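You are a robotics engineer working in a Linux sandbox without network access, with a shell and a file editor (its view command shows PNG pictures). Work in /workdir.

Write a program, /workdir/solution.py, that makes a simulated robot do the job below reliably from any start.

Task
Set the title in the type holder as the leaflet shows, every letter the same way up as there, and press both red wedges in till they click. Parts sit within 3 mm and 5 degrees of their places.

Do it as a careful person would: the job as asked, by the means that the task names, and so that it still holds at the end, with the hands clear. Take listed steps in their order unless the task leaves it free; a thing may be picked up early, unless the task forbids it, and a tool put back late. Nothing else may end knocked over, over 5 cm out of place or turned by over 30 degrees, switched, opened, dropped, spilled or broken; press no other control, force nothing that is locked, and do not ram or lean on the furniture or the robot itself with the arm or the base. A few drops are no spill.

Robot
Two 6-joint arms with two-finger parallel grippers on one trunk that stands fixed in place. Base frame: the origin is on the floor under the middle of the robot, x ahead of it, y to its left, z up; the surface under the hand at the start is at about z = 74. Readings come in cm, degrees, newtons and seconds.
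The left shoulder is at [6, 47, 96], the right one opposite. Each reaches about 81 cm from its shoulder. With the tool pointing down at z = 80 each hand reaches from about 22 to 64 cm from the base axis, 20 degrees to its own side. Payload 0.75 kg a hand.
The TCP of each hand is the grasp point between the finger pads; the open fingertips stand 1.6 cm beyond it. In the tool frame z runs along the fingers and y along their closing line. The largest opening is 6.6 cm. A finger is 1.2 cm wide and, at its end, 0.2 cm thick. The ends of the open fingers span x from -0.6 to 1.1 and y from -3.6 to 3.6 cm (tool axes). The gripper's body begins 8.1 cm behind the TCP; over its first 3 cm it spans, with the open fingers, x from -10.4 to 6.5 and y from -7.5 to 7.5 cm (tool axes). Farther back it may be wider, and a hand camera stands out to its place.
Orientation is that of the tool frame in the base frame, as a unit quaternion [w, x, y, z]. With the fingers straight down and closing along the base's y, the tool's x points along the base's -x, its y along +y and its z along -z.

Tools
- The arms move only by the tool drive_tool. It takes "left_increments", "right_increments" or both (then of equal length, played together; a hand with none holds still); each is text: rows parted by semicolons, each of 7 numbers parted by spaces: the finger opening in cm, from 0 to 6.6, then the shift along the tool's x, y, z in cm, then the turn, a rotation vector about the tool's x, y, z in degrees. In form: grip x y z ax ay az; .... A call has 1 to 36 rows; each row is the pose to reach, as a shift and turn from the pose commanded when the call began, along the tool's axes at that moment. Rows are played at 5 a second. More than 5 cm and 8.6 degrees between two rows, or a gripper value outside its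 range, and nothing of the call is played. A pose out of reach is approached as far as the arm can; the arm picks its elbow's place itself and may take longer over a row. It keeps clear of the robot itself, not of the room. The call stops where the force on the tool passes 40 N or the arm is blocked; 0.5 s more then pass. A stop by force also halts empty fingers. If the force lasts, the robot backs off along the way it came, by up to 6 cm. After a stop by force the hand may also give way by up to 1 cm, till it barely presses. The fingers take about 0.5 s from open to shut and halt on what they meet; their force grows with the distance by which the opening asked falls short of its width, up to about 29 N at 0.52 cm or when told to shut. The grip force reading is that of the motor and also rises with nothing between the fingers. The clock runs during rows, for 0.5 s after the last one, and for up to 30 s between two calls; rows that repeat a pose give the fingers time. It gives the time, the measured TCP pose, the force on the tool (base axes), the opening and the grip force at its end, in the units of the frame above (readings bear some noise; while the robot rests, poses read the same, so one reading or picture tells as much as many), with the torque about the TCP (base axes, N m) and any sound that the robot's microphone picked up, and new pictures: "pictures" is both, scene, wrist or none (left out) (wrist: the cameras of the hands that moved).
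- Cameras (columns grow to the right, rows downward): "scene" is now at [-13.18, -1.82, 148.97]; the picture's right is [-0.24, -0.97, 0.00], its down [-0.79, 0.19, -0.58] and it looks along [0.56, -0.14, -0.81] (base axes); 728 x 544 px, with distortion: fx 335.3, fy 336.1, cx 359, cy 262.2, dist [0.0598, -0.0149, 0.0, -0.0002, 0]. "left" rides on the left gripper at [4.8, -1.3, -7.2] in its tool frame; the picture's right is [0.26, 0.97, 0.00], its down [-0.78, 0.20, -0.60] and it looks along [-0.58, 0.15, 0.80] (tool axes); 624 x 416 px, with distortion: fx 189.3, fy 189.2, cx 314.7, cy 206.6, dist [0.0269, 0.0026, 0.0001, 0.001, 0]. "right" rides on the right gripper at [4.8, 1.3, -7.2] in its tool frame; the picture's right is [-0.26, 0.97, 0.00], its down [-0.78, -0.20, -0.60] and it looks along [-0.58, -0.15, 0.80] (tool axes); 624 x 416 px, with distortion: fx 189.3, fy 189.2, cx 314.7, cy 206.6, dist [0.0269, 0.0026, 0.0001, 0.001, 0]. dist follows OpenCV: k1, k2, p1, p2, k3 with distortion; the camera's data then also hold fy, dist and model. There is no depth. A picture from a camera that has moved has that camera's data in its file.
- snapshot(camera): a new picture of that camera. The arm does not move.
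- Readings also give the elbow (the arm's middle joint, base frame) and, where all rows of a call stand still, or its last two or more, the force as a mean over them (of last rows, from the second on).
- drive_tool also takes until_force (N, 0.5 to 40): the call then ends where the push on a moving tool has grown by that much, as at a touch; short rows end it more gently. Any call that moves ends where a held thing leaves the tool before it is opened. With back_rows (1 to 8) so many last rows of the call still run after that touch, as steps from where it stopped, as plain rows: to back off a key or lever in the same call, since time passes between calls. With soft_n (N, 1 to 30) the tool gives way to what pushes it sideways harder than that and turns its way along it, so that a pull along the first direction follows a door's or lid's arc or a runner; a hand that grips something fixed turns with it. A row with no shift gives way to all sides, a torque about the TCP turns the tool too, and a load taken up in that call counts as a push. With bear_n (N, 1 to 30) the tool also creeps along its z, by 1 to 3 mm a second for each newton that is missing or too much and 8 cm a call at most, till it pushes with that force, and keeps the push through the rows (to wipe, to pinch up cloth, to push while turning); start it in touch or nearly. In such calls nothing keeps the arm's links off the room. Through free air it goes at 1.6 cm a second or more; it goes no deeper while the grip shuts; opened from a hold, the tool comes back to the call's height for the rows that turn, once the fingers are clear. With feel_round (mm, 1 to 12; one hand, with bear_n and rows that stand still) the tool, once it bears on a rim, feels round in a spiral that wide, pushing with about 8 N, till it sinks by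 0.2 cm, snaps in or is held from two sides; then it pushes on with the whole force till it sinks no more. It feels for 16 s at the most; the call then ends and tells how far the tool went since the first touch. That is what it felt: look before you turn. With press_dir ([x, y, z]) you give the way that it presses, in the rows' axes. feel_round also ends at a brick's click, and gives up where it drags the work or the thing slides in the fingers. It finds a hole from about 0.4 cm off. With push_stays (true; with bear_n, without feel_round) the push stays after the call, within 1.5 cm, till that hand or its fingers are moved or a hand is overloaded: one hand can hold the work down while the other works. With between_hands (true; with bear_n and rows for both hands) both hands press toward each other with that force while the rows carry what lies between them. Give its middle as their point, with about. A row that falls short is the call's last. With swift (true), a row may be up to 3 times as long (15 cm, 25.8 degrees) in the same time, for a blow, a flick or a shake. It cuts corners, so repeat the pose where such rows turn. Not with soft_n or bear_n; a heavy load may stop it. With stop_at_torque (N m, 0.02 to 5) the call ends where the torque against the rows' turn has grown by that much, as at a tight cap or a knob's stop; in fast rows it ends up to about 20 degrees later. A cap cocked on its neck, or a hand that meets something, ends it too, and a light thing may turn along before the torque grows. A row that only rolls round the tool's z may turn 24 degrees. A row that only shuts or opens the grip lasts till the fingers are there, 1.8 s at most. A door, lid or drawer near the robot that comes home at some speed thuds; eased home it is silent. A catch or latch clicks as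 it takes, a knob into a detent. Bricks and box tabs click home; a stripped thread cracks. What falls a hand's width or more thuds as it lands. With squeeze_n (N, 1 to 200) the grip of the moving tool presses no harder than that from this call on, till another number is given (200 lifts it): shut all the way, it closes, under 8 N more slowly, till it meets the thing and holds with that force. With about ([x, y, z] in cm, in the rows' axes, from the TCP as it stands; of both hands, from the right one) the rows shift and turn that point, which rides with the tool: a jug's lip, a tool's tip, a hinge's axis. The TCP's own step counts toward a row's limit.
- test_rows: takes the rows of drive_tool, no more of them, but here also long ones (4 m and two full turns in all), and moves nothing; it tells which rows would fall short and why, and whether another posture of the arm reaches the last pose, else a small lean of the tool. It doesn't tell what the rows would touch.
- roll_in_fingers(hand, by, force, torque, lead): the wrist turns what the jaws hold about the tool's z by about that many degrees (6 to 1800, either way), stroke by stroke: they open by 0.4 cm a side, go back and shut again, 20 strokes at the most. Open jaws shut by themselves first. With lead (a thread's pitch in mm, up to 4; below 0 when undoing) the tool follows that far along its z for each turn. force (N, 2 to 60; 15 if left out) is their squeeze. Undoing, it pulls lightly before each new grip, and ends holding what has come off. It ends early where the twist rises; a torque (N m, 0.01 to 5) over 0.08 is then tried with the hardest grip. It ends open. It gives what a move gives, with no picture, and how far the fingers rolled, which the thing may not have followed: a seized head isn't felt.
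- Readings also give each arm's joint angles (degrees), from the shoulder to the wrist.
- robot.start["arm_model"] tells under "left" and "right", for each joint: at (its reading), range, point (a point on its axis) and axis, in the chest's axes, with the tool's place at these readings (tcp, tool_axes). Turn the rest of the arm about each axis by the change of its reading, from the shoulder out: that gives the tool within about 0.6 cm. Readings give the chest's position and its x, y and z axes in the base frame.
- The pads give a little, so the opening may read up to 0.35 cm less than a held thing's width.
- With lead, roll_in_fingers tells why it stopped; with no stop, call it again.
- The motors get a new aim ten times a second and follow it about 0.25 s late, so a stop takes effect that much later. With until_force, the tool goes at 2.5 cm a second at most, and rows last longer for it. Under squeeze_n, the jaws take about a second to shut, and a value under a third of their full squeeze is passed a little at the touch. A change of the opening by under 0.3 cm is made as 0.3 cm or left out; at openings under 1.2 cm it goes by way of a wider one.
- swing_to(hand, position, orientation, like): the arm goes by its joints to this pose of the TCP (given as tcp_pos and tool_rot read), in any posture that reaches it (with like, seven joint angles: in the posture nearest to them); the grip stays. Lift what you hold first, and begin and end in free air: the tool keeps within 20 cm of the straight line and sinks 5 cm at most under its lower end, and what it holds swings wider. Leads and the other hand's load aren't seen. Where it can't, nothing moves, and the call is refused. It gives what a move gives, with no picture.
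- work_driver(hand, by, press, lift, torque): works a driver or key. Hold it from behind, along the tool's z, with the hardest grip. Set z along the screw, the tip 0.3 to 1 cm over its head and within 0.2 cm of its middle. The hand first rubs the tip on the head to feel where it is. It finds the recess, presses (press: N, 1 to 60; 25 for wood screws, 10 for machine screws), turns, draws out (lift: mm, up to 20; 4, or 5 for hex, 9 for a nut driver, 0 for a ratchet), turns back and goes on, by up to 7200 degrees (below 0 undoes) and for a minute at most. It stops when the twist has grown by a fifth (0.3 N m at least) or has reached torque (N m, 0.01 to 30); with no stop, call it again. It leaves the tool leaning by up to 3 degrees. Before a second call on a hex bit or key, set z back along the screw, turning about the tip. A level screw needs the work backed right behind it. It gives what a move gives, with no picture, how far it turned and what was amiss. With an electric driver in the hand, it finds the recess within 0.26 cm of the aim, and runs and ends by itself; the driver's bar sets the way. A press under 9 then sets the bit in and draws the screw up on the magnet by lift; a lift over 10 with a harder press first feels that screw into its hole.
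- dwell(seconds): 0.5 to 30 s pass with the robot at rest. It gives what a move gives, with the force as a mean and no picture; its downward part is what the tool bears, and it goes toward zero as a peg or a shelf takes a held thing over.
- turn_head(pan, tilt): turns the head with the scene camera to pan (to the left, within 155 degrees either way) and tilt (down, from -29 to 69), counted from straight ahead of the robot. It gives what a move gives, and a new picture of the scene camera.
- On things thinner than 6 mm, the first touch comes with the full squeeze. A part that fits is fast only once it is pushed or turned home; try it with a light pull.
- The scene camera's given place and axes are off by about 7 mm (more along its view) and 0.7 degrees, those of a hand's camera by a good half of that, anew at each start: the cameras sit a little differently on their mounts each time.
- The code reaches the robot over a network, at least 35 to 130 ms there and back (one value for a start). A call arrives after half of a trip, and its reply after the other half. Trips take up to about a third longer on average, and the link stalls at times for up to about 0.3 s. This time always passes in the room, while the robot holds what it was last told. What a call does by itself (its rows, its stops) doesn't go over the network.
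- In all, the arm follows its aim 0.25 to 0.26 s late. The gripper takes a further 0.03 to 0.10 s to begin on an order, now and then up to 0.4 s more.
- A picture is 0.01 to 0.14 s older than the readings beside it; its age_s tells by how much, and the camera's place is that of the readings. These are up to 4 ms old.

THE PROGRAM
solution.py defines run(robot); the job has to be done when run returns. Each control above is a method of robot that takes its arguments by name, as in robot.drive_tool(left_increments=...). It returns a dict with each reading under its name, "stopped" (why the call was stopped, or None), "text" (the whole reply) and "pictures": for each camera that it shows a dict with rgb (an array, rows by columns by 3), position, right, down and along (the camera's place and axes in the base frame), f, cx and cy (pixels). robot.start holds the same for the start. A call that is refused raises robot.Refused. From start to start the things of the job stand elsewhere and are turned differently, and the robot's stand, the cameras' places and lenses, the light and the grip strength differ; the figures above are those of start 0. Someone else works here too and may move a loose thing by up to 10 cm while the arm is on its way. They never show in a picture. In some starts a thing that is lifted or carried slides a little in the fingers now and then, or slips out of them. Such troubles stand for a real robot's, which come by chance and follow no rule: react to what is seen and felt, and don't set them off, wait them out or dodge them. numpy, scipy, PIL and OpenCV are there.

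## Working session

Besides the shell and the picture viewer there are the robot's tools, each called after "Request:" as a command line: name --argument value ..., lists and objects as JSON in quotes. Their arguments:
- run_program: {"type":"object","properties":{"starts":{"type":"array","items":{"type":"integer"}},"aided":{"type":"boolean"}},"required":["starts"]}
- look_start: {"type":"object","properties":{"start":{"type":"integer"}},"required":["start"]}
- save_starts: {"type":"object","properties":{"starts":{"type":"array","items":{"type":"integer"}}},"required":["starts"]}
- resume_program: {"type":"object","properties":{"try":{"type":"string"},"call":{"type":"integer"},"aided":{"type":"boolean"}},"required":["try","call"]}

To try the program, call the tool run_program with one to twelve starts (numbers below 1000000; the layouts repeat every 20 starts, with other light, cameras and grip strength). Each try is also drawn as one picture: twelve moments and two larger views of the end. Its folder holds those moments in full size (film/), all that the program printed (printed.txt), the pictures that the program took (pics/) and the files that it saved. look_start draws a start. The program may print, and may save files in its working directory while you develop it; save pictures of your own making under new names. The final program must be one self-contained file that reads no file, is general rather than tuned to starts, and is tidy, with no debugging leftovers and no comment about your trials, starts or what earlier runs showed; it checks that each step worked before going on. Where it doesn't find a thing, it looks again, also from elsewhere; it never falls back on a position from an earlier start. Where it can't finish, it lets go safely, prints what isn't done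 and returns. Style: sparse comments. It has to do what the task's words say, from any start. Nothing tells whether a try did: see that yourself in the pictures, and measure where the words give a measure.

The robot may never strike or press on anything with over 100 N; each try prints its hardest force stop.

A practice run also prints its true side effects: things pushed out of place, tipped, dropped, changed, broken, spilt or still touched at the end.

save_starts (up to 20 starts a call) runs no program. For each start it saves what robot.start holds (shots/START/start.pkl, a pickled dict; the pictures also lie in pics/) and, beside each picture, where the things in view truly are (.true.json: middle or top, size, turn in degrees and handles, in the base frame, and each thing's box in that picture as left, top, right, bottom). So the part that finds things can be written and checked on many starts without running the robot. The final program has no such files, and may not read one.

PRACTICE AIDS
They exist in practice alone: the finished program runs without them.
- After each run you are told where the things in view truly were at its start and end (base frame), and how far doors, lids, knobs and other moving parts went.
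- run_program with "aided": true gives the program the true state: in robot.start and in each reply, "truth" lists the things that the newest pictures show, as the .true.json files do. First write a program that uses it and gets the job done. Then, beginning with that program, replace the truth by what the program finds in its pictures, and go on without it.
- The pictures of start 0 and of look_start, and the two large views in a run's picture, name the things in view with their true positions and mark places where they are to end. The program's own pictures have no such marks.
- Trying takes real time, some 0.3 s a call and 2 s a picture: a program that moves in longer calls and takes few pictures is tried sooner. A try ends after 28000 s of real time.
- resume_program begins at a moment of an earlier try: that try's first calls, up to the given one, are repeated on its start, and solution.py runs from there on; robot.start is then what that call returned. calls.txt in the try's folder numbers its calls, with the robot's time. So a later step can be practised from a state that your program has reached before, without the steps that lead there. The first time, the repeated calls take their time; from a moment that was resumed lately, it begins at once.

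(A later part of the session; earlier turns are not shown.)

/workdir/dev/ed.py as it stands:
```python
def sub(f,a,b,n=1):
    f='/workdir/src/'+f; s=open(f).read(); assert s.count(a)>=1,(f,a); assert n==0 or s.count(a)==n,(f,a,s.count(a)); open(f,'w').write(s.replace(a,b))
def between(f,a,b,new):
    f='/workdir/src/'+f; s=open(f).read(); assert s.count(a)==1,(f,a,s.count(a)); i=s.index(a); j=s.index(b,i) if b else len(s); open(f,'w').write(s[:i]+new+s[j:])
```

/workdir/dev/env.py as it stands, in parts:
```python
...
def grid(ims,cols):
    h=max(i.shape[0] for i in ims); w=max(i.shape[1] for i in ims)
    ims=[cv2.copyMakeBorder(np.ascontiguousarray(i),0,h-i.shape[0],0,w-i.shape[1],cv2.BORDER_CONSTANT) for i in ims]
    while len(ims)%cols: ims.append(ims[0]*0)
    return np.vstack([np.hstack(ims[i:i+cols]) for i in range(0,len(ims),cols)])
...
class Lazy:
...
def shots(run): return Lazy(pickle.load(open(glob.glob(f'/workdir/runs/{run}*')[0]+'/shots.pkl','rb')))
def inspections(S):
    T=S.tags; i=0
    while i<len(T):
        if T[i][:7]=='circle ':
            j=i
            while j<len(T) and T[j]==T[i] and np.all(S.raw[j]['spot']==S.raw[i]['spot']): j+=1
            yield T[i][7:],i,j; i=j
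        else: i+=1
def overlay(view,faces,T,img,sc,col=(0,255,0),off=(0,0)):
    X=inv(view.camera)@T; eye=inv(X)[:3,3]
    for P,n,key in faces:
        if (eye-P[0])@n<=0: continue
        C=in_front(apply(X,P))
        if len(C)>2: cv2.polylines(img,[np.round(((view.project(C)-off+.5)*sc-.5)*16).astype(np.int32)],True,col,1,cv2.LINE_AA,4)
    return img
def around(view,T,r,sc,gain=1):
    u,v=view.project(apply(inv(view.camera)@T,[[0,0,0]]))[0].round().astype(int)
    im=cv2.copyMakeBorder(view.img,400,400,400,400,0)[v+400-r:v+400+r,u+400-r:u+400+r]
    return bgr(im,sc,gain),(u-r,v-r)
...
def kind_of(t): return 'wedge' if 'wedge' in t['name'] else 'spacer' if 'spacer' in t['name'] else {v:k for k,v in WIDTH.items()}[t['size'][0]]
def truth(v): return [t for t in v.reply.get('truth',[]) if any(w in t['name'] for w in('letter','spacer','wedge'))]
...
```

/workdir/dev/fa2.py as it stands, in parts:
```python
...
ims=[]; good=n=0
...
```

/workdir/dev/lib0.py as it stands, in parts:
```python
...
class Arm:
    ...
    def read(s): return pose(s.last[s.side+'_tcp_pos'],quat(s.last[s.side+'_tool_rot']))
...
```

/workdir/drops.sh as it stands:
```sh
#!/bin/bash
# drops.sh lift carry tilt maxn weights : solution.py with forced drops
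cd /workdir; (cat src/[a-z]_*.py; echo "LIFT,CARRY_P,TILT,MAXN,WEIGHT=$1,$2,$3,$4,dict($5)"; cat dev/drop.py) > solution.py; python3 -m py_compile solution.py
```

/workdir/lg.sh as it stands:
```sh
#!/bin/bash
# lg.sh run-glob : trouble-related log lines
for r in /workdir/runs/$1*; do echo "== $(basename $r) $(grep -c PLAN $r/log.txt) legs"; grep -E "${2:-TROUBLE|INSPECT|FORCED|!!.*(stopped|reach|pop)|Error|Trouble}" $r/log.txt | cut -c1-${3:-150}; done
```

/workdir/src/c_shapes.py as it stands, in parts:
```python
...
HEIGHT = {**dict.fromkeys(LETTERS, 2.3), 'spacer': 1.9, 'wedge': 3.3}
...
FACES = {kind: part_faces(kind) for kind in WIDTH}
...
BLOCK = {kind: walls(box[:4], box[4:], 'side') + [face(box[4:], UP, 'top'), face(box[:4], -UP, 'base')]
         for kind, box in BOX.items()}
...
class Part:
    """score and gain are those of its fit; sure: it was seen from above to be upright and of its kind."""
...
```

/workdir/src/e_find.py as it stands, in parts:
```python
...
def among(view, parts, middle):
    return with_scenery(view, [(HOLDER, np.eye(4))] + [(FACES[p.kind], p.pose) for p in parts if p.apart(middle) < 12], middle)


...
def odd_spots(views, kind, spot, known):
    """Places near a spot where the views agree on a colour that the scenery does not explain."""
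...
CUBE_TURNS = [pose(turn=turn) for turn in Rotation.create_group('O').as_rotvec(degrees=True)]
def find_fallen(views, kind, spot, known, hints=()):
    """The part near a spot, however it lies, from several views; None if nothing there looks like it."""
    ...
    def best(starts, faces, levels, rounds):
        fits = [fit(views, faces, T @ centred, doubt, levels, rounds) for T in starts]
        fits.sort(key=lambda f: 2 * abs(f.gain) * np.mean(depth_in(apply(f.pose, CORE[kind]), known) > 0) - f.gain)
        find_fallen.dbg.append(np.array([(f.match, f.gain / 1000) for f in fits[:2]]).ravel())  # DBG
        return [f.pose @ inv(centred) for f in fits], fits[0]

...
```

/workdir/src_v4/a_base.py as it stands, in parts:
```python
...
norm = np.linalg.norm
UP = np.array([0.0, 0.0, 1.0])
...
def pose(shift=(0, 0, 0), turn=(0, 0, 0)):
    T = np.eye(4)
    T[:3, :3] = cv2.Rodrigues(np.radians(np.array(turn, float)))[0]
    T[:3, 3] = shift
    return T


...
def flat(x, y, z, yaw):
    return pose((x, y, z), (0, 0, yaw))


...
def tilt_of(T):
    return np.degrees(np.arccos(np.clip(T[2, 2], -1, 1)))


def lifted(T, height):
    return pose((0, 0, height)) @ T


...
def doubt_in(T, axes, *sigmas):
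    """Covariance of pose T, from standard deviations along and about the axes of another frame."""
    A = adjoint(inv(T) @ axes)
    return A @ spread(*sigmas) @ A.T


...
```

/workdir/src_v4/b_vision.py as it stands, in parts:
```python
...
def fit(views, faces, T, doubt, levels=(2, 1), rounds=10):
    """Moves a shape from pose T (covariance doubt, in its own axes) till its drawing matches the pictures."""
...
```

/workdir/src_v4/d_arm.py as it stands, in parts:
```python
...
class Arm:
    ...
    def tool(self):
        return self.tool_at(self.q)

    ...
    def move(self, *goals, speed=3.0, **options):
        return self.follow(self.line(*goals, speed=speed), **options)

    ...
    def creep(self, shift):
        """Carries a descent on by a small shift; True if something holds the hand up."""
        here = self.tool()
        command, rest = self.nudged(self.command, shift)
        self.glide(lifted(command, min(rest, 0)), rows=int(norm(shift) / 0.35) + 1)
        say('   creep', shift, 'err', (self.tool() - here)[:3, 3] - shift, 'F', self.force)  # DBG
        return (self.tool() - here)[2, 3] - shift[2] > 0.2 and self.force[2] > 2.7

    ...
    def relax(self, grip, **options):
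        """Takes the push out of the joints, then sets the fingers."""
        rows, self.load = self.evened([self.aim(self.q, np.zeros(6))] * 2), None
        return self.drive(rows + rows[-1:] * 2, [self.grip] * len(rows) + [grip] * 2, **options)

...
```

```bash
cd /workdir && cat > /tmp/e.py <<'E'
exec(open('/workdir/dev/ed.py').read())
f='g_job.py'
between(f,"        for _ in range(round(norm(shift) / 0.5)):","        arm.relax(0)\n        arm.move(lifted(arm.tool(), 3), speed",'''        for _ in range(9):
            rest = (touch - arm.tool())[:3, 3] * [1, 1, 0] + shift
            if norm(rest) < 0.3 or norm(arm.force) > 18:
                break
            arm.creep(0.6 * rest / norm(rest) - 0.2 * UP * (arm.force[2] < 4))
''')
E
python3 /tmp/e.py; ./drops.sh 0 0.4 0.3 2 wedge=1.5,spacer=1.5
```

```text
(no output)
```

Request:
run_program --starts '[89,90,92,94,95]' --aided true

```text
start 89: the program ran to its end; ended at 2791 s after 1011 calls; force stops 0; side effects: none; picture: runs/024_start89/film.png
truly, at the start (base frame, cm): brass letter middle [47.8, -30.3, 76.0], turned -63.0 degrees; brass letter middle [37.6, 17.0, 76.0], turned -59.0 degrees; brass letter middle [54.5, -20.0, 76.0], turned 25.0 degrees; brass letter middle [45.2, 14.1, 76.0], turned -68.0 degrees; brass letter middle [35.6, 9.3, 76.0], turned -63.0 degrees; brass letter middle [49.7, -22.5, 76.0], turned -60.0 degrees; type spacer middle [40.3, 11.7, 75.7], turned -149.0 degrees; brass letter middle [45.0, -24.9, 76.0], turned -61.0 degrees; brass letter middle [42.4, 19.5, 76.0], turned -63.0 degrees; brass letter middle [57.3, -25.3, 76.0], turned -58.0 degrees; brass letter middle [52.5, -27.8, 76.0], turned 29.0 degrees; type spacer middle [32.9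, 14.6, 75.7], turned -63.0 degrees; locking wedge middle [47.2, 21.9, 76.4], turned -67.0 degrees; locking wedge middle [62.0, -22.9, 76.4], turned -63.0 degrees; type galley middle [41.4, 15.6, 74.4], turned -63.0 degrees; type galley middle [53.5, -23.9, 74.4], turned -63.0 degrees
truly, at the end (base frame, cm): brass letter middle [52.7, -9.5, 76.1], turned -90.0 degrees; brass letter middle [48.3, -1.6, 76.1], turned -90.0 degrees; brass letter middle [52.7, -5.5, 76.1], turned -90.0 degrees; brass letter middle [52.7, -3.5, 76.1], turned -90.0 degrees; brass letter middle [52.7, -1.8, 76.1], turned -90.0 degrees; brass letter middle [52.7, -0.1, 76.1], turned -91.0 degrees; type spacer middle [48.3, -9.7, 75.8], turned -90.0 degrees; brass letter middle [48.3, -7.9, 76.1], turned -90.0 degrees; brass letter middle [48.3, -5.9, 76.1], turned -90.0 degrees; brass letter middle [48.3, -3.9, 76.1], turned -90.0 degrees; brass letter middle [52.7, -7.6, 76.1], turned -90.0 degrees; type spacer middle [48.3, 0.2, 75.8], turned 90.0 degrees; locking wedge middle [48.3, 1.7, 76.6], turned 89.0 degrees; locking wedge middle [52.7, 1.7, 76.6], turned -90.0 degrees; type galley middle [41.4, 15.6, 74.4], turned -63.0 degrees; guide block middle [53.0, -40.2, 78.3], turned 0.0 degrees
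The title is set and both wedges have clicked.

start 90: the program ran to its end; ended at 2346 s after 863 calls; force stops 0; side effects: none; picture: runs/024_start90/film.png
truly, at the start (base frame, cm): brass letter middle [41.6, -27.6, 76.0], turned -94.0 degrees; brass letter middle [43.6, 19.7, 76.0], turned -77.0 degrees; brass letter middle [52.7, -22.4, 76.0], turned -6.0 degrees; brass letter middle [49.8, 14.6, 76.0], turned -86.0 degrees; brass letter middle [39.2, 13.0, 76.0], turned -81.0 degrees; brass letter middle [47.3, -22.0, 76.0], turned -91.0 degrees; type spacer middle [44.5, 13.8, 75.7], turned -167.0 degrees; brass letter middle [42.1, -21.7, 76.0], turned -92.0 degrees; brass letter middle [48.9, 20.5, 76.0], turned -81.0 degrees; brass letter middle [52.3, -28.4, 76.0], turned -89.0 degrees; brass letter middle [46.9, -28.0, 76.0], turned -2.0 degrees; type spacer middle [38.3, 18.9, 75.7], turned -81.0 degrees; locking wedge middle [54.2, 21.3, 76.4], turned -85.0 degrees; locking wedge middle [57.6, -28.8, 76.4], turned -94.0 degrees; type galley middle [46.7, 17.1, 74.4], turned -81.0 degrees; type galley middle [49.8, -25.2, 74.4], turned -94.0 degrees
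truly, at the end (base frame, cm): brass letter middle [52.7, -9.5, 76.1], turned -90.0 degrees; brass letter middle [48.3, -1.6, 76.1], turned -90.0 degrees; brass letter middle [52.7, -5.5, 76.1], turned -90.0 degrees; brass letter middle [52.7, -3.5, 76.1], turned -90.0 degrees; brass letter middle [52.7, -1.8, 76.1], turned -90.0 degrees; brass letter middle [52.7, -0.1, 76.1], turned -90.0 degrees; type spacer middle [48.3, 0.1, 75.8], turned -89.0 degrees; brass letter middle [48.3, -7.9, 76.1], turned -90.0 degrees; brass letter middle [48.3, -5.9, 76.1], turned -90.0 degrees; brass letter middle [48.3, -3.9, 76.1], turned -90.0 degrees; brass letter middle [52.7, -7.6, 76.1], turned -90.0 degrees; type spacer middle [48.3, -9.7, 75.8], turned -90.0 degrees; locking wedge middle [52.7, 1.7, 76.6], turned -90.0 degrees; locking wedge middle [48.3, 1.7, 76.6], turned 90.0 degrees; type galley middle [46.7, 17.1, 74.4], turned -81.0 degrees; type galley middle [49.8, -25.2, 74.4], turned -94.0 degrees
The title is set and both wedges have clicked.

start 92: the program ran to its end; ended at 2215 s after 818 calls; force stops 0; side effects: none; picture: runs/024_start92/film.png
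truly, at the start (base frame, cm): brass letter middle [31.1, -19.8, 76.0], turned -124.0 degrees; brass letter middle [40.9, 17.1, 76.0], turned -54.0 degrees; brass letter middle [43.3, -20.8, 76.0], turned -36.0 degrees; brass letter middle [48.6, 14.9, 76.0], turned -63.0 degrees; brass letter middle [39.5, 9.3, 76.0], turned -58.0 degrees; brass letter middle [38.8, -17.8, 76.0], turned -121.0 degrees; type spacer middle [44.0, 12.0, 75.7], turned -144.0 degrees; brass letter middle [34.5, -14.8, 76.0], turned -122.0 degrees; brass letter middle [45.5, 20.0, 76.0], turned -58.0 degrees; brass letter middle [39.9, -25.8, 76.0], turned -119.0 degrees; brass letter middle [35.5, -22.8, 76.0], turned -32.0 degrees; type spacer middle [36.4, 14.4, 75.7], turned -58.0 degrees; locking wedge middle [50.0, 22.8, 76.4], turned -62.0 degrees; locking wedge middle [44.3, -28.8, 76.4], turned -124.0 degrees; type galley middle [39.4, -21.8, 74.4], turned -124.0 degrees; type galley middle [44.8, 16.0, 74.4], turned -58.0 degrees
truly, at the end (base frame, cm): brass letter middle [52.7, -9.5, 76.1], turned -90.0 degrees; brass letter middle [48.3, -1.6, 76.1], turned -90.0 degrees; brass letter middle [52.7, -5.5, 76.1], turned -90.0 degrees; brass letter middle [52.7, -3.5, 76.1], turned -90.0 degrees; brass letter middle [48.3, -5.9, 76.1], turned -90.0 degrees; brass letter middle [52.7, -0.1, 76.1], turned -90.0 degrees; type spacer middle [48.3, -9.7, 75.9], turned 90.0 degrees; brass letter middle [48.3, -3.9, 76.1], turned -90.0 degrees; brass letter middle [52.7, -1.8, 76.1], turned -90.0 degrees; brass letter middle [48.3, -7.9, 76.1], turned -90.0 degrees; brass letter middle [52.7, -7.6, 76.1], turned -90.0 degrees; type spacer middle [48.3, 0.2, 75.8], turned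 90.0 degrees; locking wedge middle [48.3, 1.7, 76.6], turned -90.0 degrees; locking wedge middle [52.7, 1.7, 76.6], turned 89.0 degrees; type galley middle [39.4, -21.8, 74.4], turned -124.0 degrees; type galley middle [44.8, 16.0, 74.4], turned -58.0 degrees
The title is set and both wedges have clicked.

start 94: the program ran to its end; ended at 1490 s after 577 calls; force stops 0; side effects: none; picture: runs/024_start94/film.png
truly, at the start (base frame, cm): brass letter middle [45.5, -25.0, 76.0], turned -83.0 degrees; brass letter middle [45.0, 19.3, 76.0], turned -81.0 degrees; brass letter middle [55.3, -17.7, 76.0], turned 5.0 degrees; brass letter middle [50.9, 13.9, 76.0], turned -90.0 degrees; brass letter middle [40.3, 12.8, 76.0], turned -85.0 degrees; brass letter middle [49.9, -18.4, 76.0], turned -80.0 degrees; type spacer middle [45.5, 13.4, 75.7], turned -171.0 degrees; brass letter middle [44.7, -19.1, 76.0], turned -81.0 degrees; brass letter middle [50.4, 19.8, 76.0], turned -85.0 degrees; brass letter middle [56.1, -23.6, 76.0], turned -78.0 degrees; brass letter middle [50.7, -24.3, 76.0], turned 9.0 degrees; type spacer middle [39.7, 18.8, 75.7], turned -85.0 degrees; locking wedge middle [55.6, 20.3, 76.4], turned -89.0 degrees; locking wedge middle [61.3, -23.0, 76.4], turned -83.0 degrees; type galley middle [47.9, 16.6, 74.4], turned -85.0 degrees; type galley middle [53.0, -21.0, 74.4], turned -83.0 degrees
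truly, at the end (base frame, cm): brass letter middle [52.7, -9.5, 76.1], turned -90.0 degrees; brass letter middle [45.0, 19.3, 76.0], turned -81.0 degrees; brass letter middle [52.7, -5.5, 76.1], turned -90.0 degrees; brass letter middle [52.7, -3.5, 76.1], turned -90.0 degrees; brass letter middle [52.7, -1.8, 76.1], turned -90.0 degrees; brass letter middle [52.7, -0.1, 76.1], turned -90.0 degrees; type spacer middle [48.3, -9.7, 75.8], turned -90.0 degrees; brass letter middle [48.3, -7.9, 76.1], turned -91.0 degrees; brass letter middle [48.4, -5.2, 76.5], turned -93.0 degrees; brass letter middle [56.1, -23.6, 76.0], turned -78.0 degrees; brass letter middle [52.7, -7.6, 76.1], turned -90.0 degrees; type spacer middle [39.7, 18.8, 75.7], turned -85.0 degrees; locking wedge middle [52.7, 1.6, 76.6], turned -91.0 degrees; locking wedge middle [61.3, -23.0, 76.4], turned -83.0 degrees; type galley middle [48.0, 16.6, 74.4], turned -85.0 degrees; guide block middle [53.0, -40.2, 78.3], turned 0.0 degrees
Stopped: no E is left to be found. Not set: E, M, O, spacer, wedge.

start 95: the program ran to its end; ended at 3264 s after 1145 calls; force stops 0; side effects: none; picture: runs/024_start95/film.png
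truly, at the start (base frame, cm): brass letter middle [32.7, -16.1, 76.0], turned -124.0 degrees; brass letter middle [45.5, 17.1, 76.0], turned -75.0 degrees; brass letter middle [44.9, -17.1, 76.0], turned -36.0 degrees; brass letter middle [52.0, 12.3, 76.0], turned -84.0 degrees; brass letter middle [41.5, 10.2, 76.0], turned -79.0 degrees; brass letter middle [40.4, -14.1, 76.0], turned -121.0 degrees; type spacer middle [46.7, 11.2, 75.7], turned -165.0 degrees; brass letter middle [36.0, -11.1, 76.0], turned -122.0 degrees; brass letter middle [50.8, 18.2, 76.0], turned -79.0 degrees; brass letter middle [41.6, -22.1, 76.0], turned -119.0 degrees; brass letter middle [37.1, -19.1, 76.0], turned -32.0 degrees; type spacer middle [40.3, 16.1, 75.7], turned -79.0 degrees; locking wedge middle [56.0, 19.2, 76.4], turned -83.0 degrees; locking wedge middle [46.0, -25.0, 76.4], turned -124.0 degrees; type galley middle [48.8, 14.7, 74.4], turned -79.0 degrees; type galley middle [41.0, -18.1, 74.4], turned -124.0 degrees
truly, at the end (base frame, cm): brass letter middle [52.7, -9.5, 76.1], turned -90.0 degrees; brass letter middle [52.7, -7.6, 76.1], turned -90.0 degrees; brass letter middle [52.7, -5.5, 76.1], turned -90.0 degrees; brass letter middle [52.7, -3.5, 76.1], turned -90.0 degrees; brass letter middle [52.7, -1.8, 76.1], turned -90.0 degrees; brass letter middle [52.7, -0.1, 76.1], turned -90.0 degrees; type spacer middle [48.3, 0.1, 75.8], turned -90.0 degrees; brass letter middle [48.3, -7.9, 76.1], turned -90.0 degrees; brass letter middle [48.3, -5.9, 76.1], turned -90.0 degrees; brass letter middle [48.3, -3.9, 76.1], turned -90.0 degrees; brass letter middle [48.3, -1.6, 76.1], turned -90.0 degrees; type spacer middle [48.3, -9.7, 75.8], turned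 -90.0 degrees; locking wedge middle [48.3, 1.7, 76.6], turned 90.0 degrees; locking wedge middle [52.7, 1.7, 76.6], turned -89.0 degrees; type galley middle [41.0, -18.1, 74.4], turned -124.0 degrees; guide block middle [53.0, -40.2, 78.3], turned 0.0 degrees
The title is set and both wedges have clicked.
```

```bash
cd /workdir; cat > st.sh <<'E'
#!/bin/bash
for r in /workdir/runs/$1*; do echo $(basename $r) forced $(grep -c FORCED $r/log.txt) drops $(grep -c "TROUBLE dropped" $r/log.txt) legs $(grep -c PLAN $r/log.txt) notpicked $(grep -c "not picked" $r/log.txt) insp $(grep -c INSPECT $r/log.txt) none $(grep INSPECT $r/log.txt | grep -c None) rough $(grep PLAN $r/log.txt | grep -c array) drags $(grep PLAN $r/log.txt | grep -c ", 0)>") unconf $(grep -c "not confirmed" $r/log.txt) stops $(grep -c "TROUBLE stopped" $r/log.txt); done
E
chmod +x st.sh; ./st.sh 024; ./lg.sh 024_start94 "TROUBLE|INSPECT|FORCED|PLAN|gripped|reloc" 170 | tail -14
```

```text
024_start89 forced 9 drops 9 legs 53 notpicked 1 insp 23 none 1 rough 5 drags 0 unconf 0 stops 0
024_start90 forced 8 drops 11 legs 46 notpicked 0 insp 18 none 0 rough 4 drags 0 unconf 0 stops 0
024_start92 forced 8 drops 8 legs 43 notpicked 2 insp 15 none 0 rough 3 drags 1 unconf 0 stops 0
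024_start94 forced 5 drops 5 legs 28 notpicked 1 insp 10 none 2 rough 2 drags 0 unconf 0 stops 0
024_start95 forced 11 drops 13 legs 60 notpicked 0 insp 25 none 0 rough 6 drags 0 unconf 0 stops 0
  INSPECT E [-11.16  -0.44] E(-11.0 -0.3 -0.31 -1 up[-1.    0.04  0.03] q0.64/2094) [0.64 2.09 0.59 1.92]
PLAN 7.7 E(-11.0 -0.3 -0.07 -1 up[-1.    0.04  0.03] q0.64/2094) <E ('l', 90, 30, None, 1.3)> E(-16.0 -0.0 0.00 -30 up[-1.  0.  0.] q0.00/0)
  relocated [E(-11.0 -0.3 -0.11 -1 up[-1.    0.05  0.03] q0.70/877)]
  gripped 2.24 [ 0.09 -0.13 -0.07]
  INSPECT E [-16.12  -0.23] E(-16.1 -0.2 -0.33 -30 up[-1.   -0.    0.02] q0.71/2107) [0.71 2.11 0.69 1.81]
PLAN 3.3 E(-16.1 -0.2 -0.02 -30 up[-1.   -0.    0.02] q0.71/2107) <E ('r', 0, 35, None, 1.3)> E(-11.0 0.0 0.00 0 q0.00/0)
  relocated [E(-16.1 0.1 -0.01 -30 up[-1.    0.    0.02] q0.76/1002)]
  gripped 1.46 [-0.08  0.09 -0.01]
PLAN 2.6 E(-11.2 0.4 0.05 -0 q0.30/1729!) <E ('r', -90, 30, None, 1.3)> E(-2.2 -1.4 0.92 0 q0.00/0)
  gripped 2.45 [-0.1   0.04 -0.01]
FORCED carry 0.79
TROUBLE dropped at [-3.4  -1.27  6.41] insert E
  INSPECT E [-2.48 -0.84] None [0.16 1.03 0.27 0.64]
  INSPECT E [-2.73 -1.09] None [0.25 1.07 0.35 0.87]
```

```bash
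cd /workdir && cat dev/fa2.py; cat > /tmp/v.py <<'E'
exec(open('dev/env.py').read())
S=shots('024_start94'); L=list(inspections(S)); k,i,j=L[-2]
vs=S[i:j]; ims=[]
for v in vs:
    im,off=around(v,pose((-2.1,-1.2,2.3)),55,3,1.5); ims.append(im)
cv2.imwrite('/tmp/a.png',grid(ims,4))
print(vs[0].known[-1][0],vs[0].known[-1][1][:3,3], [ (kind_of(t),t) for t in truth(vs[0]) if t['centre'][2]>76.3 and 'letter' in t['name']])
E
OMP_NUM_THREADS=1 python3 /tmp/v.py
```

```text
exec(open('dev/fa0.py').read())
ims=[]; good=n=0
for run in sys.argv[2:]:
  for kind,v,V,known,c,t in cases(run):
    [setattr(w,"slack",.25) for w in V]; t0=time.time(); p=find_fallen(V,kind,V[0].spot,known); d=find_fallen.dbg
    e=p.middle-c if p else c*0+9; dt=tilt_of(p.pose)-t['tilt'] if p else 99
    if kind=='spacer' and p: dt=min(dt,180-tilt_of(p.pose)-t['tilt'],key=abs)
    dy=((np.degrees(np.arctan2(p.pose[1,1],p.pose[0,1]))-180-t['yaw'])+90)%180-90 if p else 0
    ok=norm(e)<.6 and abs(dt)<10; good+=ok; n+=1
    print(run[-2:],kind[:2],'OK ' if ok else 'BAD','t%d'%t['tilt'],c[:2].round(),'v',norm(d[0]-c,axis=1).round(1),'%.2f'%d[1],'e%.1f'%norm(e),'%.0f %.0f'%(dt,dy),d[-1],'%.0fs'%(time.time()-t0))
    if p and not ok:
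        for w in V:
            im,off=around(w,pose(c),30,2.2,1.2); ims.append(label(overlay(w,FACES[kind],p.pose,np.ascontiguousarray(im),2.2,off=off),run[-2:]+kind))
print(good,n)
if ims: cv2.imwrite(sys.argv[1],grid(ims[:40],8))
M [-2.19 -3.86  0.92] [('E', {'name': 'brass letter', 'centre': [48.4, -5.2, 76.5], 'size': [1.6, 2.5, 2.3], 'yaw': -93.0, 'tilt': 29, 'foot_top_z': [74.9, 78.1]})]
```

View /tmp/a.png

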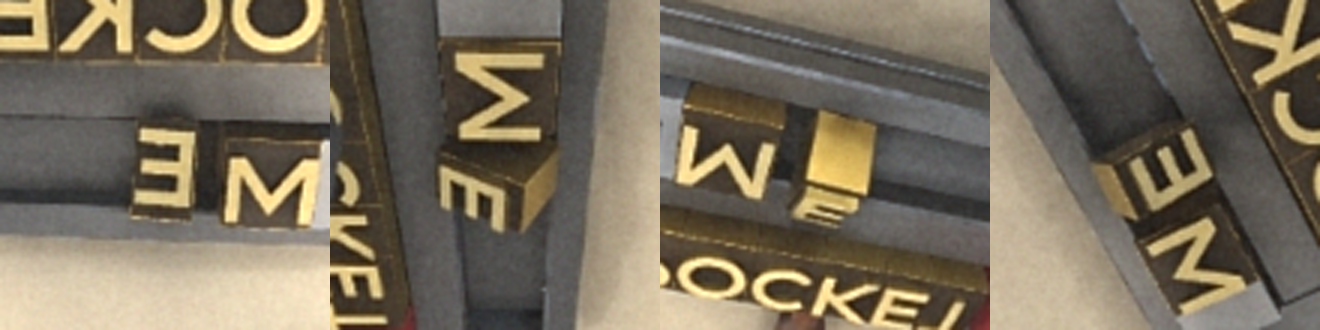

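```bash
cd /workdir && mkdir -p cases && cat > dev/mk.py <<'E'
# extract inspection cases
exec(open('dev/env.py').read())
for d in sys.argv[1:]:
  for r in sorted(glob.glob('runs/'+d+'*')):
    run=r[5:]
    if not os.path.exists(r+'/shots.pkl'): continue
    S=Lazy(pickle.load(open(r+'/shots.pkl','rb')))
    for n,(k,i,j) in enumerate(inspections(S)):
        raw=S.raw[i:j]; spot=raw[0]['spot']; known=raw[0]['known']; T={}
        for s in raw:
            for t in s['reply'].get('truth',[]):
                if any(w in t['name'] for w in('letter','spacer','wedge')) and kind_of(t)==k:
                    c=np.array(t['centre'])-[50.5,-4,74]
                    if norm((c-spot)[:2])<5 and all(norm(Part(kk,P).middle-c)>.9 for kk,P in known if kk==k): T=dict(t,c=c)
        pickle.dump((k,raw,T),open(f'cases/{run}_{n:02d}.pkl','wb'))
    del S
E
OMP_NUM_THREADS=1 python3 dev/mk.py 018 020_start53 021_start6[28] 021_start7 022 024; ls cases | wc -l; cat > dev/fc.py <<'E'
# find_fallen benchmark: fc.py k n [pattern]
exec(open('dev/env.py').read())
def load(f):
    k,raw,t=pickle.load(open(f,'rb')); V=Lazy(raw)[:]; return k,V,[Part(a,b) for a,b in raw[0]['known']],t
if __name__=='__main__':
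  for f in sorted(glob.glob('cases/'+(sys.argv[3] if len(sys.argv)>3 else '')+'*'))[int(sys.argv[1])::int(sys.argv[2])]:
    k,V,known,t=load(f); t0=time.time(); p=find_fallen(V,k,V[0].spot,known); d=find_fallen.dbg
    if not t: print(f[6:-4],k,'EMPTY','FALSE' if p else 'OK',d[-1],flush=True); continue
    e=norm(p.middle-t['c']) if p else 9; tilt=t.get('tilt',0); dt=tilt_of(p.pose)-tilt if p else 99
    if k=='spacer' and p: dt=min(dt,180-tilt_of(p.pose)-tilt,key=abs)
    print(f[6:-4],k,'OK' if e<.7 and abs(dt)<10 else 'BAD','t%d'%tilt,t['c'][:2].round(),'e%.1f %.0f'%(e,dt),d[-1],'%.0fs'%(time.time()-t0),flush=True)
E
cat > fc.sh <<'E'
#!/bin/bash
cd /workdir; export OMP_NUM_THREADS=1
python3 dev/fc.py 0 2 > /tmp/fc0 2>&1 & python3 dev/fc.py 1 2 > /tmp/fc1 2>&1; wait; sort /tmp/fc0 /tmp/fc1 > $1; grep -c " OK" $1; grep -v " OK" $1
E
chmod +x fc.sh; ./fc.sh /tmp/base.txt
```

```text
199
Still running in the background as job /tmp/bash_jobs.1000/619a328bb097 (pid 7926).
```

```bash
cat /tmp/bash_jobs.1000/619a328bb097/stdout /tmp/bash_jobs.1000/619a328bb097/stderr; awk '{print $NF}' /tmp/base.txt | sort | uniq -c
```

```text
199
187
018_start19_02 spacer EMPTY FALSE [0.69 1.12 0.69 1.12]
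018_start2_00 wedge BAD t93 [  0. -31.] e0.8 5 [0.41 0.58 0.4  0.58] 6s
022_start83_05 C BAD t143 [2. 2.] e0.2 -54 [0.83 6.27 0.83 6.27] 7s
022_start85_07 T BAD t27 [2. 5.] e0.2 127 [0.42 2.87 0.43 2.87] 7s
022_start85_10 T BAD t28 [2. 5.] e0.5 71 [0.29 2.08 0.31 2.01] 7s
022_start87_11 wedge BAD t93 [14.  8.] e1.4 8 [0.7  0.6  0.67 0.55] 4s
024_start89_03 E EMPTY FALSE [0.61 1.64 0.58 1.46]
024_start89_04 E EMPTY FALSE [0.59 3.69 0.57 3.69]
024_start89_05 E EMPTY FALSE [0.74 2.12 0.64 1.93]
024_start94_08 E BAD t29 [-2. -1.] e9.0 99 [0.16 0.94 0.15 0.91] 7s
024_start94_09 E BAD t29 [-2. -1.] e9.0 99 [0.25 1.09 0.16 0.98] 7s
024_start95_15 M BAD t33 [-0. -5.] e1.1 87 [0.18 2.25 0.2  2.12] 8s
      1 0.01]
      1 1.0680792e-06
      1 1.12]
      1 1.46]
      1 1.93]
      4 10s
      1 11s
      1 14s
      2 15s
      1 3.69]
      1 4s
      2 5s
     71 6s
     95 7s
     15 8s
      1 9s
```

```bash
cd /workdir && cat > /tmp/e.py <<'E'
exec(open('/workdir/dev/ed.py').read())
f='e_find.py'
between(f,"    block = best(blocks[:12]","    if kind == 'spacer' and T[2, 2] < 0:",'''    block = best(blocks[:12], BLOCK[kind], (2,), 10)[0][0]
    poses = [block @ turn for turn in CUBE_TURNS]
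    poses += [middle @ flat(0, 0, 0, yaw) for middle in middles for yaw in range(0, 360, 30)]
    poses += [middle @ pose(turn=(0, tilt, 0)) @ flat(0, 0, 0, yaw)
              for middle in middles for tilt in (-30, 30) for yaw in range(0, 360, 90)]
    poses = best(best(poses, FACES[kind], (2,), 6)[0][:10], FACES[kind], (2,), 10)[0]
    poses = best([T @ turn for T in poses[:1] for turn in CUBE_TURNS] + poses[1:4], FACES[kind], (2,), 6)[0]
    (T, *_), found = best(poses[:4], FACES[kind], (2, 1), 8)
''')
E
python3 /tmp/e.py; export OMP_NUM_THREADS=1; (for c in 022_start83_05 022_start85_07 022_start85_10; do python3 dev/fc.py 0 1 $c; done) & for c in 024_start94_08 024_start94_09 024_start95_15; do python3 dev/fc.py 0 1 $c; done; wait
```

```text
022_start83_05 C BAD t143 [2. 2.] e0.2 -54 [0.84 6.3  0.83 6.29] 9s
024_start94_08 E BAD t29 [-2. -1.] e9.0 99 [0.2  1.35 0.47 1.27] 9s
022_start85_07 T OK t27 [2. 5.] e0.0 -1 [0.7  3.41 0.43 2.87] 8s
024_start94_09 E OK t29 [-2. -1.] e0.4 -3 [0.36 2.34 0.17 1.48] 9s
022_start85_10 T OK t28 [2. 5.] e0.2 -1 [0.64 4.28 0.64 4.24] 8s
024_start95_15 M BAD t33 [-0. -5.] e1.1 87 [0.17 2.23 0.18 2.23] 10s
```

```bash
cd /workdir && cat > /tmp/v.py <<'E'
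__name__='x'
exec(open('dev/fc.py').read())
ims=[]
for c,turn in (('024_start94_08',(0,29,0)),('024_start95_15',None),('022_start83_05',None)):
    k,V,known,t=load(f'cases/{c}.pkl'); print(c,t,[v.slack for v in V])
    W=[among(v,known,np.r_[V[0].spot[:2],2]) for v in V]
    print(' spots',odd_spots(W,k,V[0].spot,known))
    cen=pose(-HEIGHT[k]/2*UP); best=None
    for a in range(0,360,45):
        T=pose(t['c'])@pose(turn=t['tilt']*flat(0,0,0,a)[:3,1])@flat(0,0,0,t['yaw']+90)@cen
        f=fit(W,FACES[k],T,doubt_in(cen,np.eye(4),2,2,2,60,60,60))
        if best is None or f.gain>best.gain: best=f
    print(' from truth',Part(k,best.pose,best.match,best.gain))
    for v in W:
        im,off=around(v,pose(t['c']),40,3,1.4); ims.append(overlay(v,BLOCK[k],best.pose,np.ascontiguousarray(im),3,off=off))
cv2.imwrite('/tmp/a.png',grid(ims,4))
E
OMP_NUM_THREADS=1 python3 /tmp/v.py
```

```text
024_start94_08 {'name': 'brass letter', 'centre': [48.4, -5.2, 76.5], 'size': [1.6, 2.5, 2.3], 'yaw': -93.0, 'tilt': 29, 'foot_top_z': [74.9, 78.1], 'c': array([-2.1, -1.2,  2.5])} [0.07, 0.07, 0.07, 0.07]
 spots [[-2.73 -1.09  2.85]]
 from truth E(-2.1 -1.2 0.91 -3 up[-0.49 -0.02  0.87] q0.66/6007)
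024_start95_15 {'name': 'brass letter', 'centre': [50.4, -9.4, 77.6], 'size': [2.4, 2.5, 2.3], 'yaw': -90.0, 'tilt': 33, 'foot_top_z': [76.0, 79.3], 'c': array([-0.1, -5.4,  3.6])} [0.35, 0.07, 0.07, 0.35]
 spots [[-0.75 -5.83  3.35]]
 from truth M(-0.1 -5.5 2.00 0 up[-0.54  0.01  0.84] q0.77/8465)
022_start83_05 {'name': 'brass letter', 'centre': [52.7, -1.5, 76.4], 'size': [2.0, 2.5, 2.3], 'yaw': 92.0, 'tilt': 143, 'foot_top_z': [74.7, 78.1], 'c': array([2.2, 2.5, 2.4])} [0.07, 0.07, 0.07, 0.07]
 spots [[2.16 2.44 2.35]]
 from truth C(2.1 2.4 0.81 4 up[-0.58 -0.02 -0.82] q0.84/6293)
```

View /tmp/a.png

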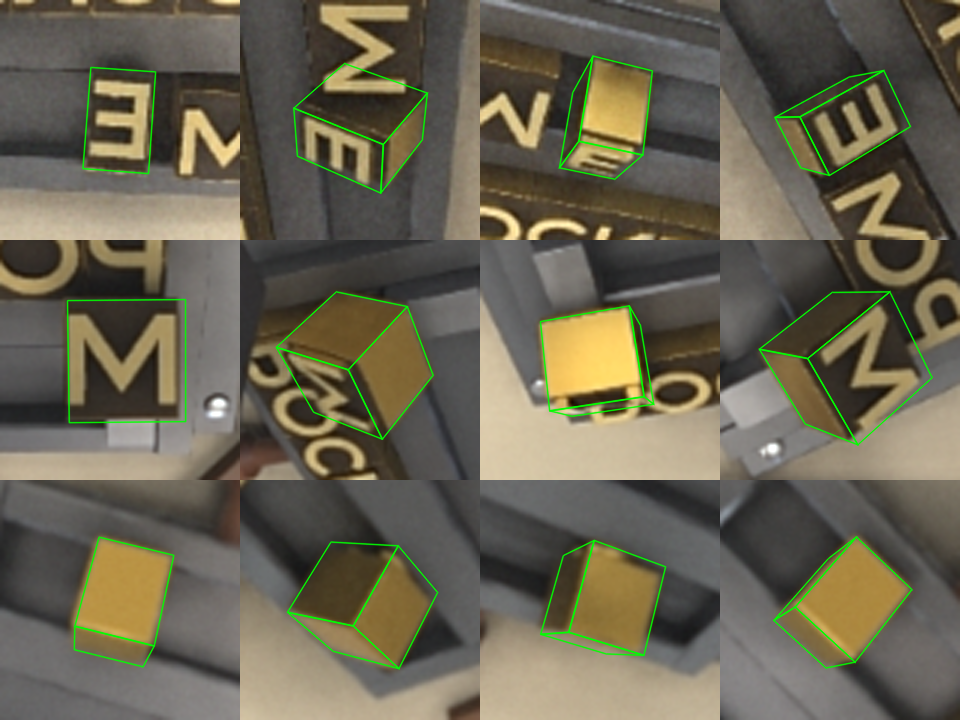

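```bash
cd /workdir && ls && wc -l src/*.py
```

```text
__pycache__
build.sh
cases
dev
drops.sh
fc.sh
lg.sh
pics
runs
shots
sol_019.py
solution.py
src
src_v1
src_v2
src_v3
src_v4
st.sh
start0
v
  158 src/a_base.py
  241 src/b_vision.py
  169 src/c_shapes.py
  311 src/d_arm.py
  217 src/e_find.py
   73 src/f_table.py
  719 src/g_job.py
   15 src/z_run.py
 1903 total
```

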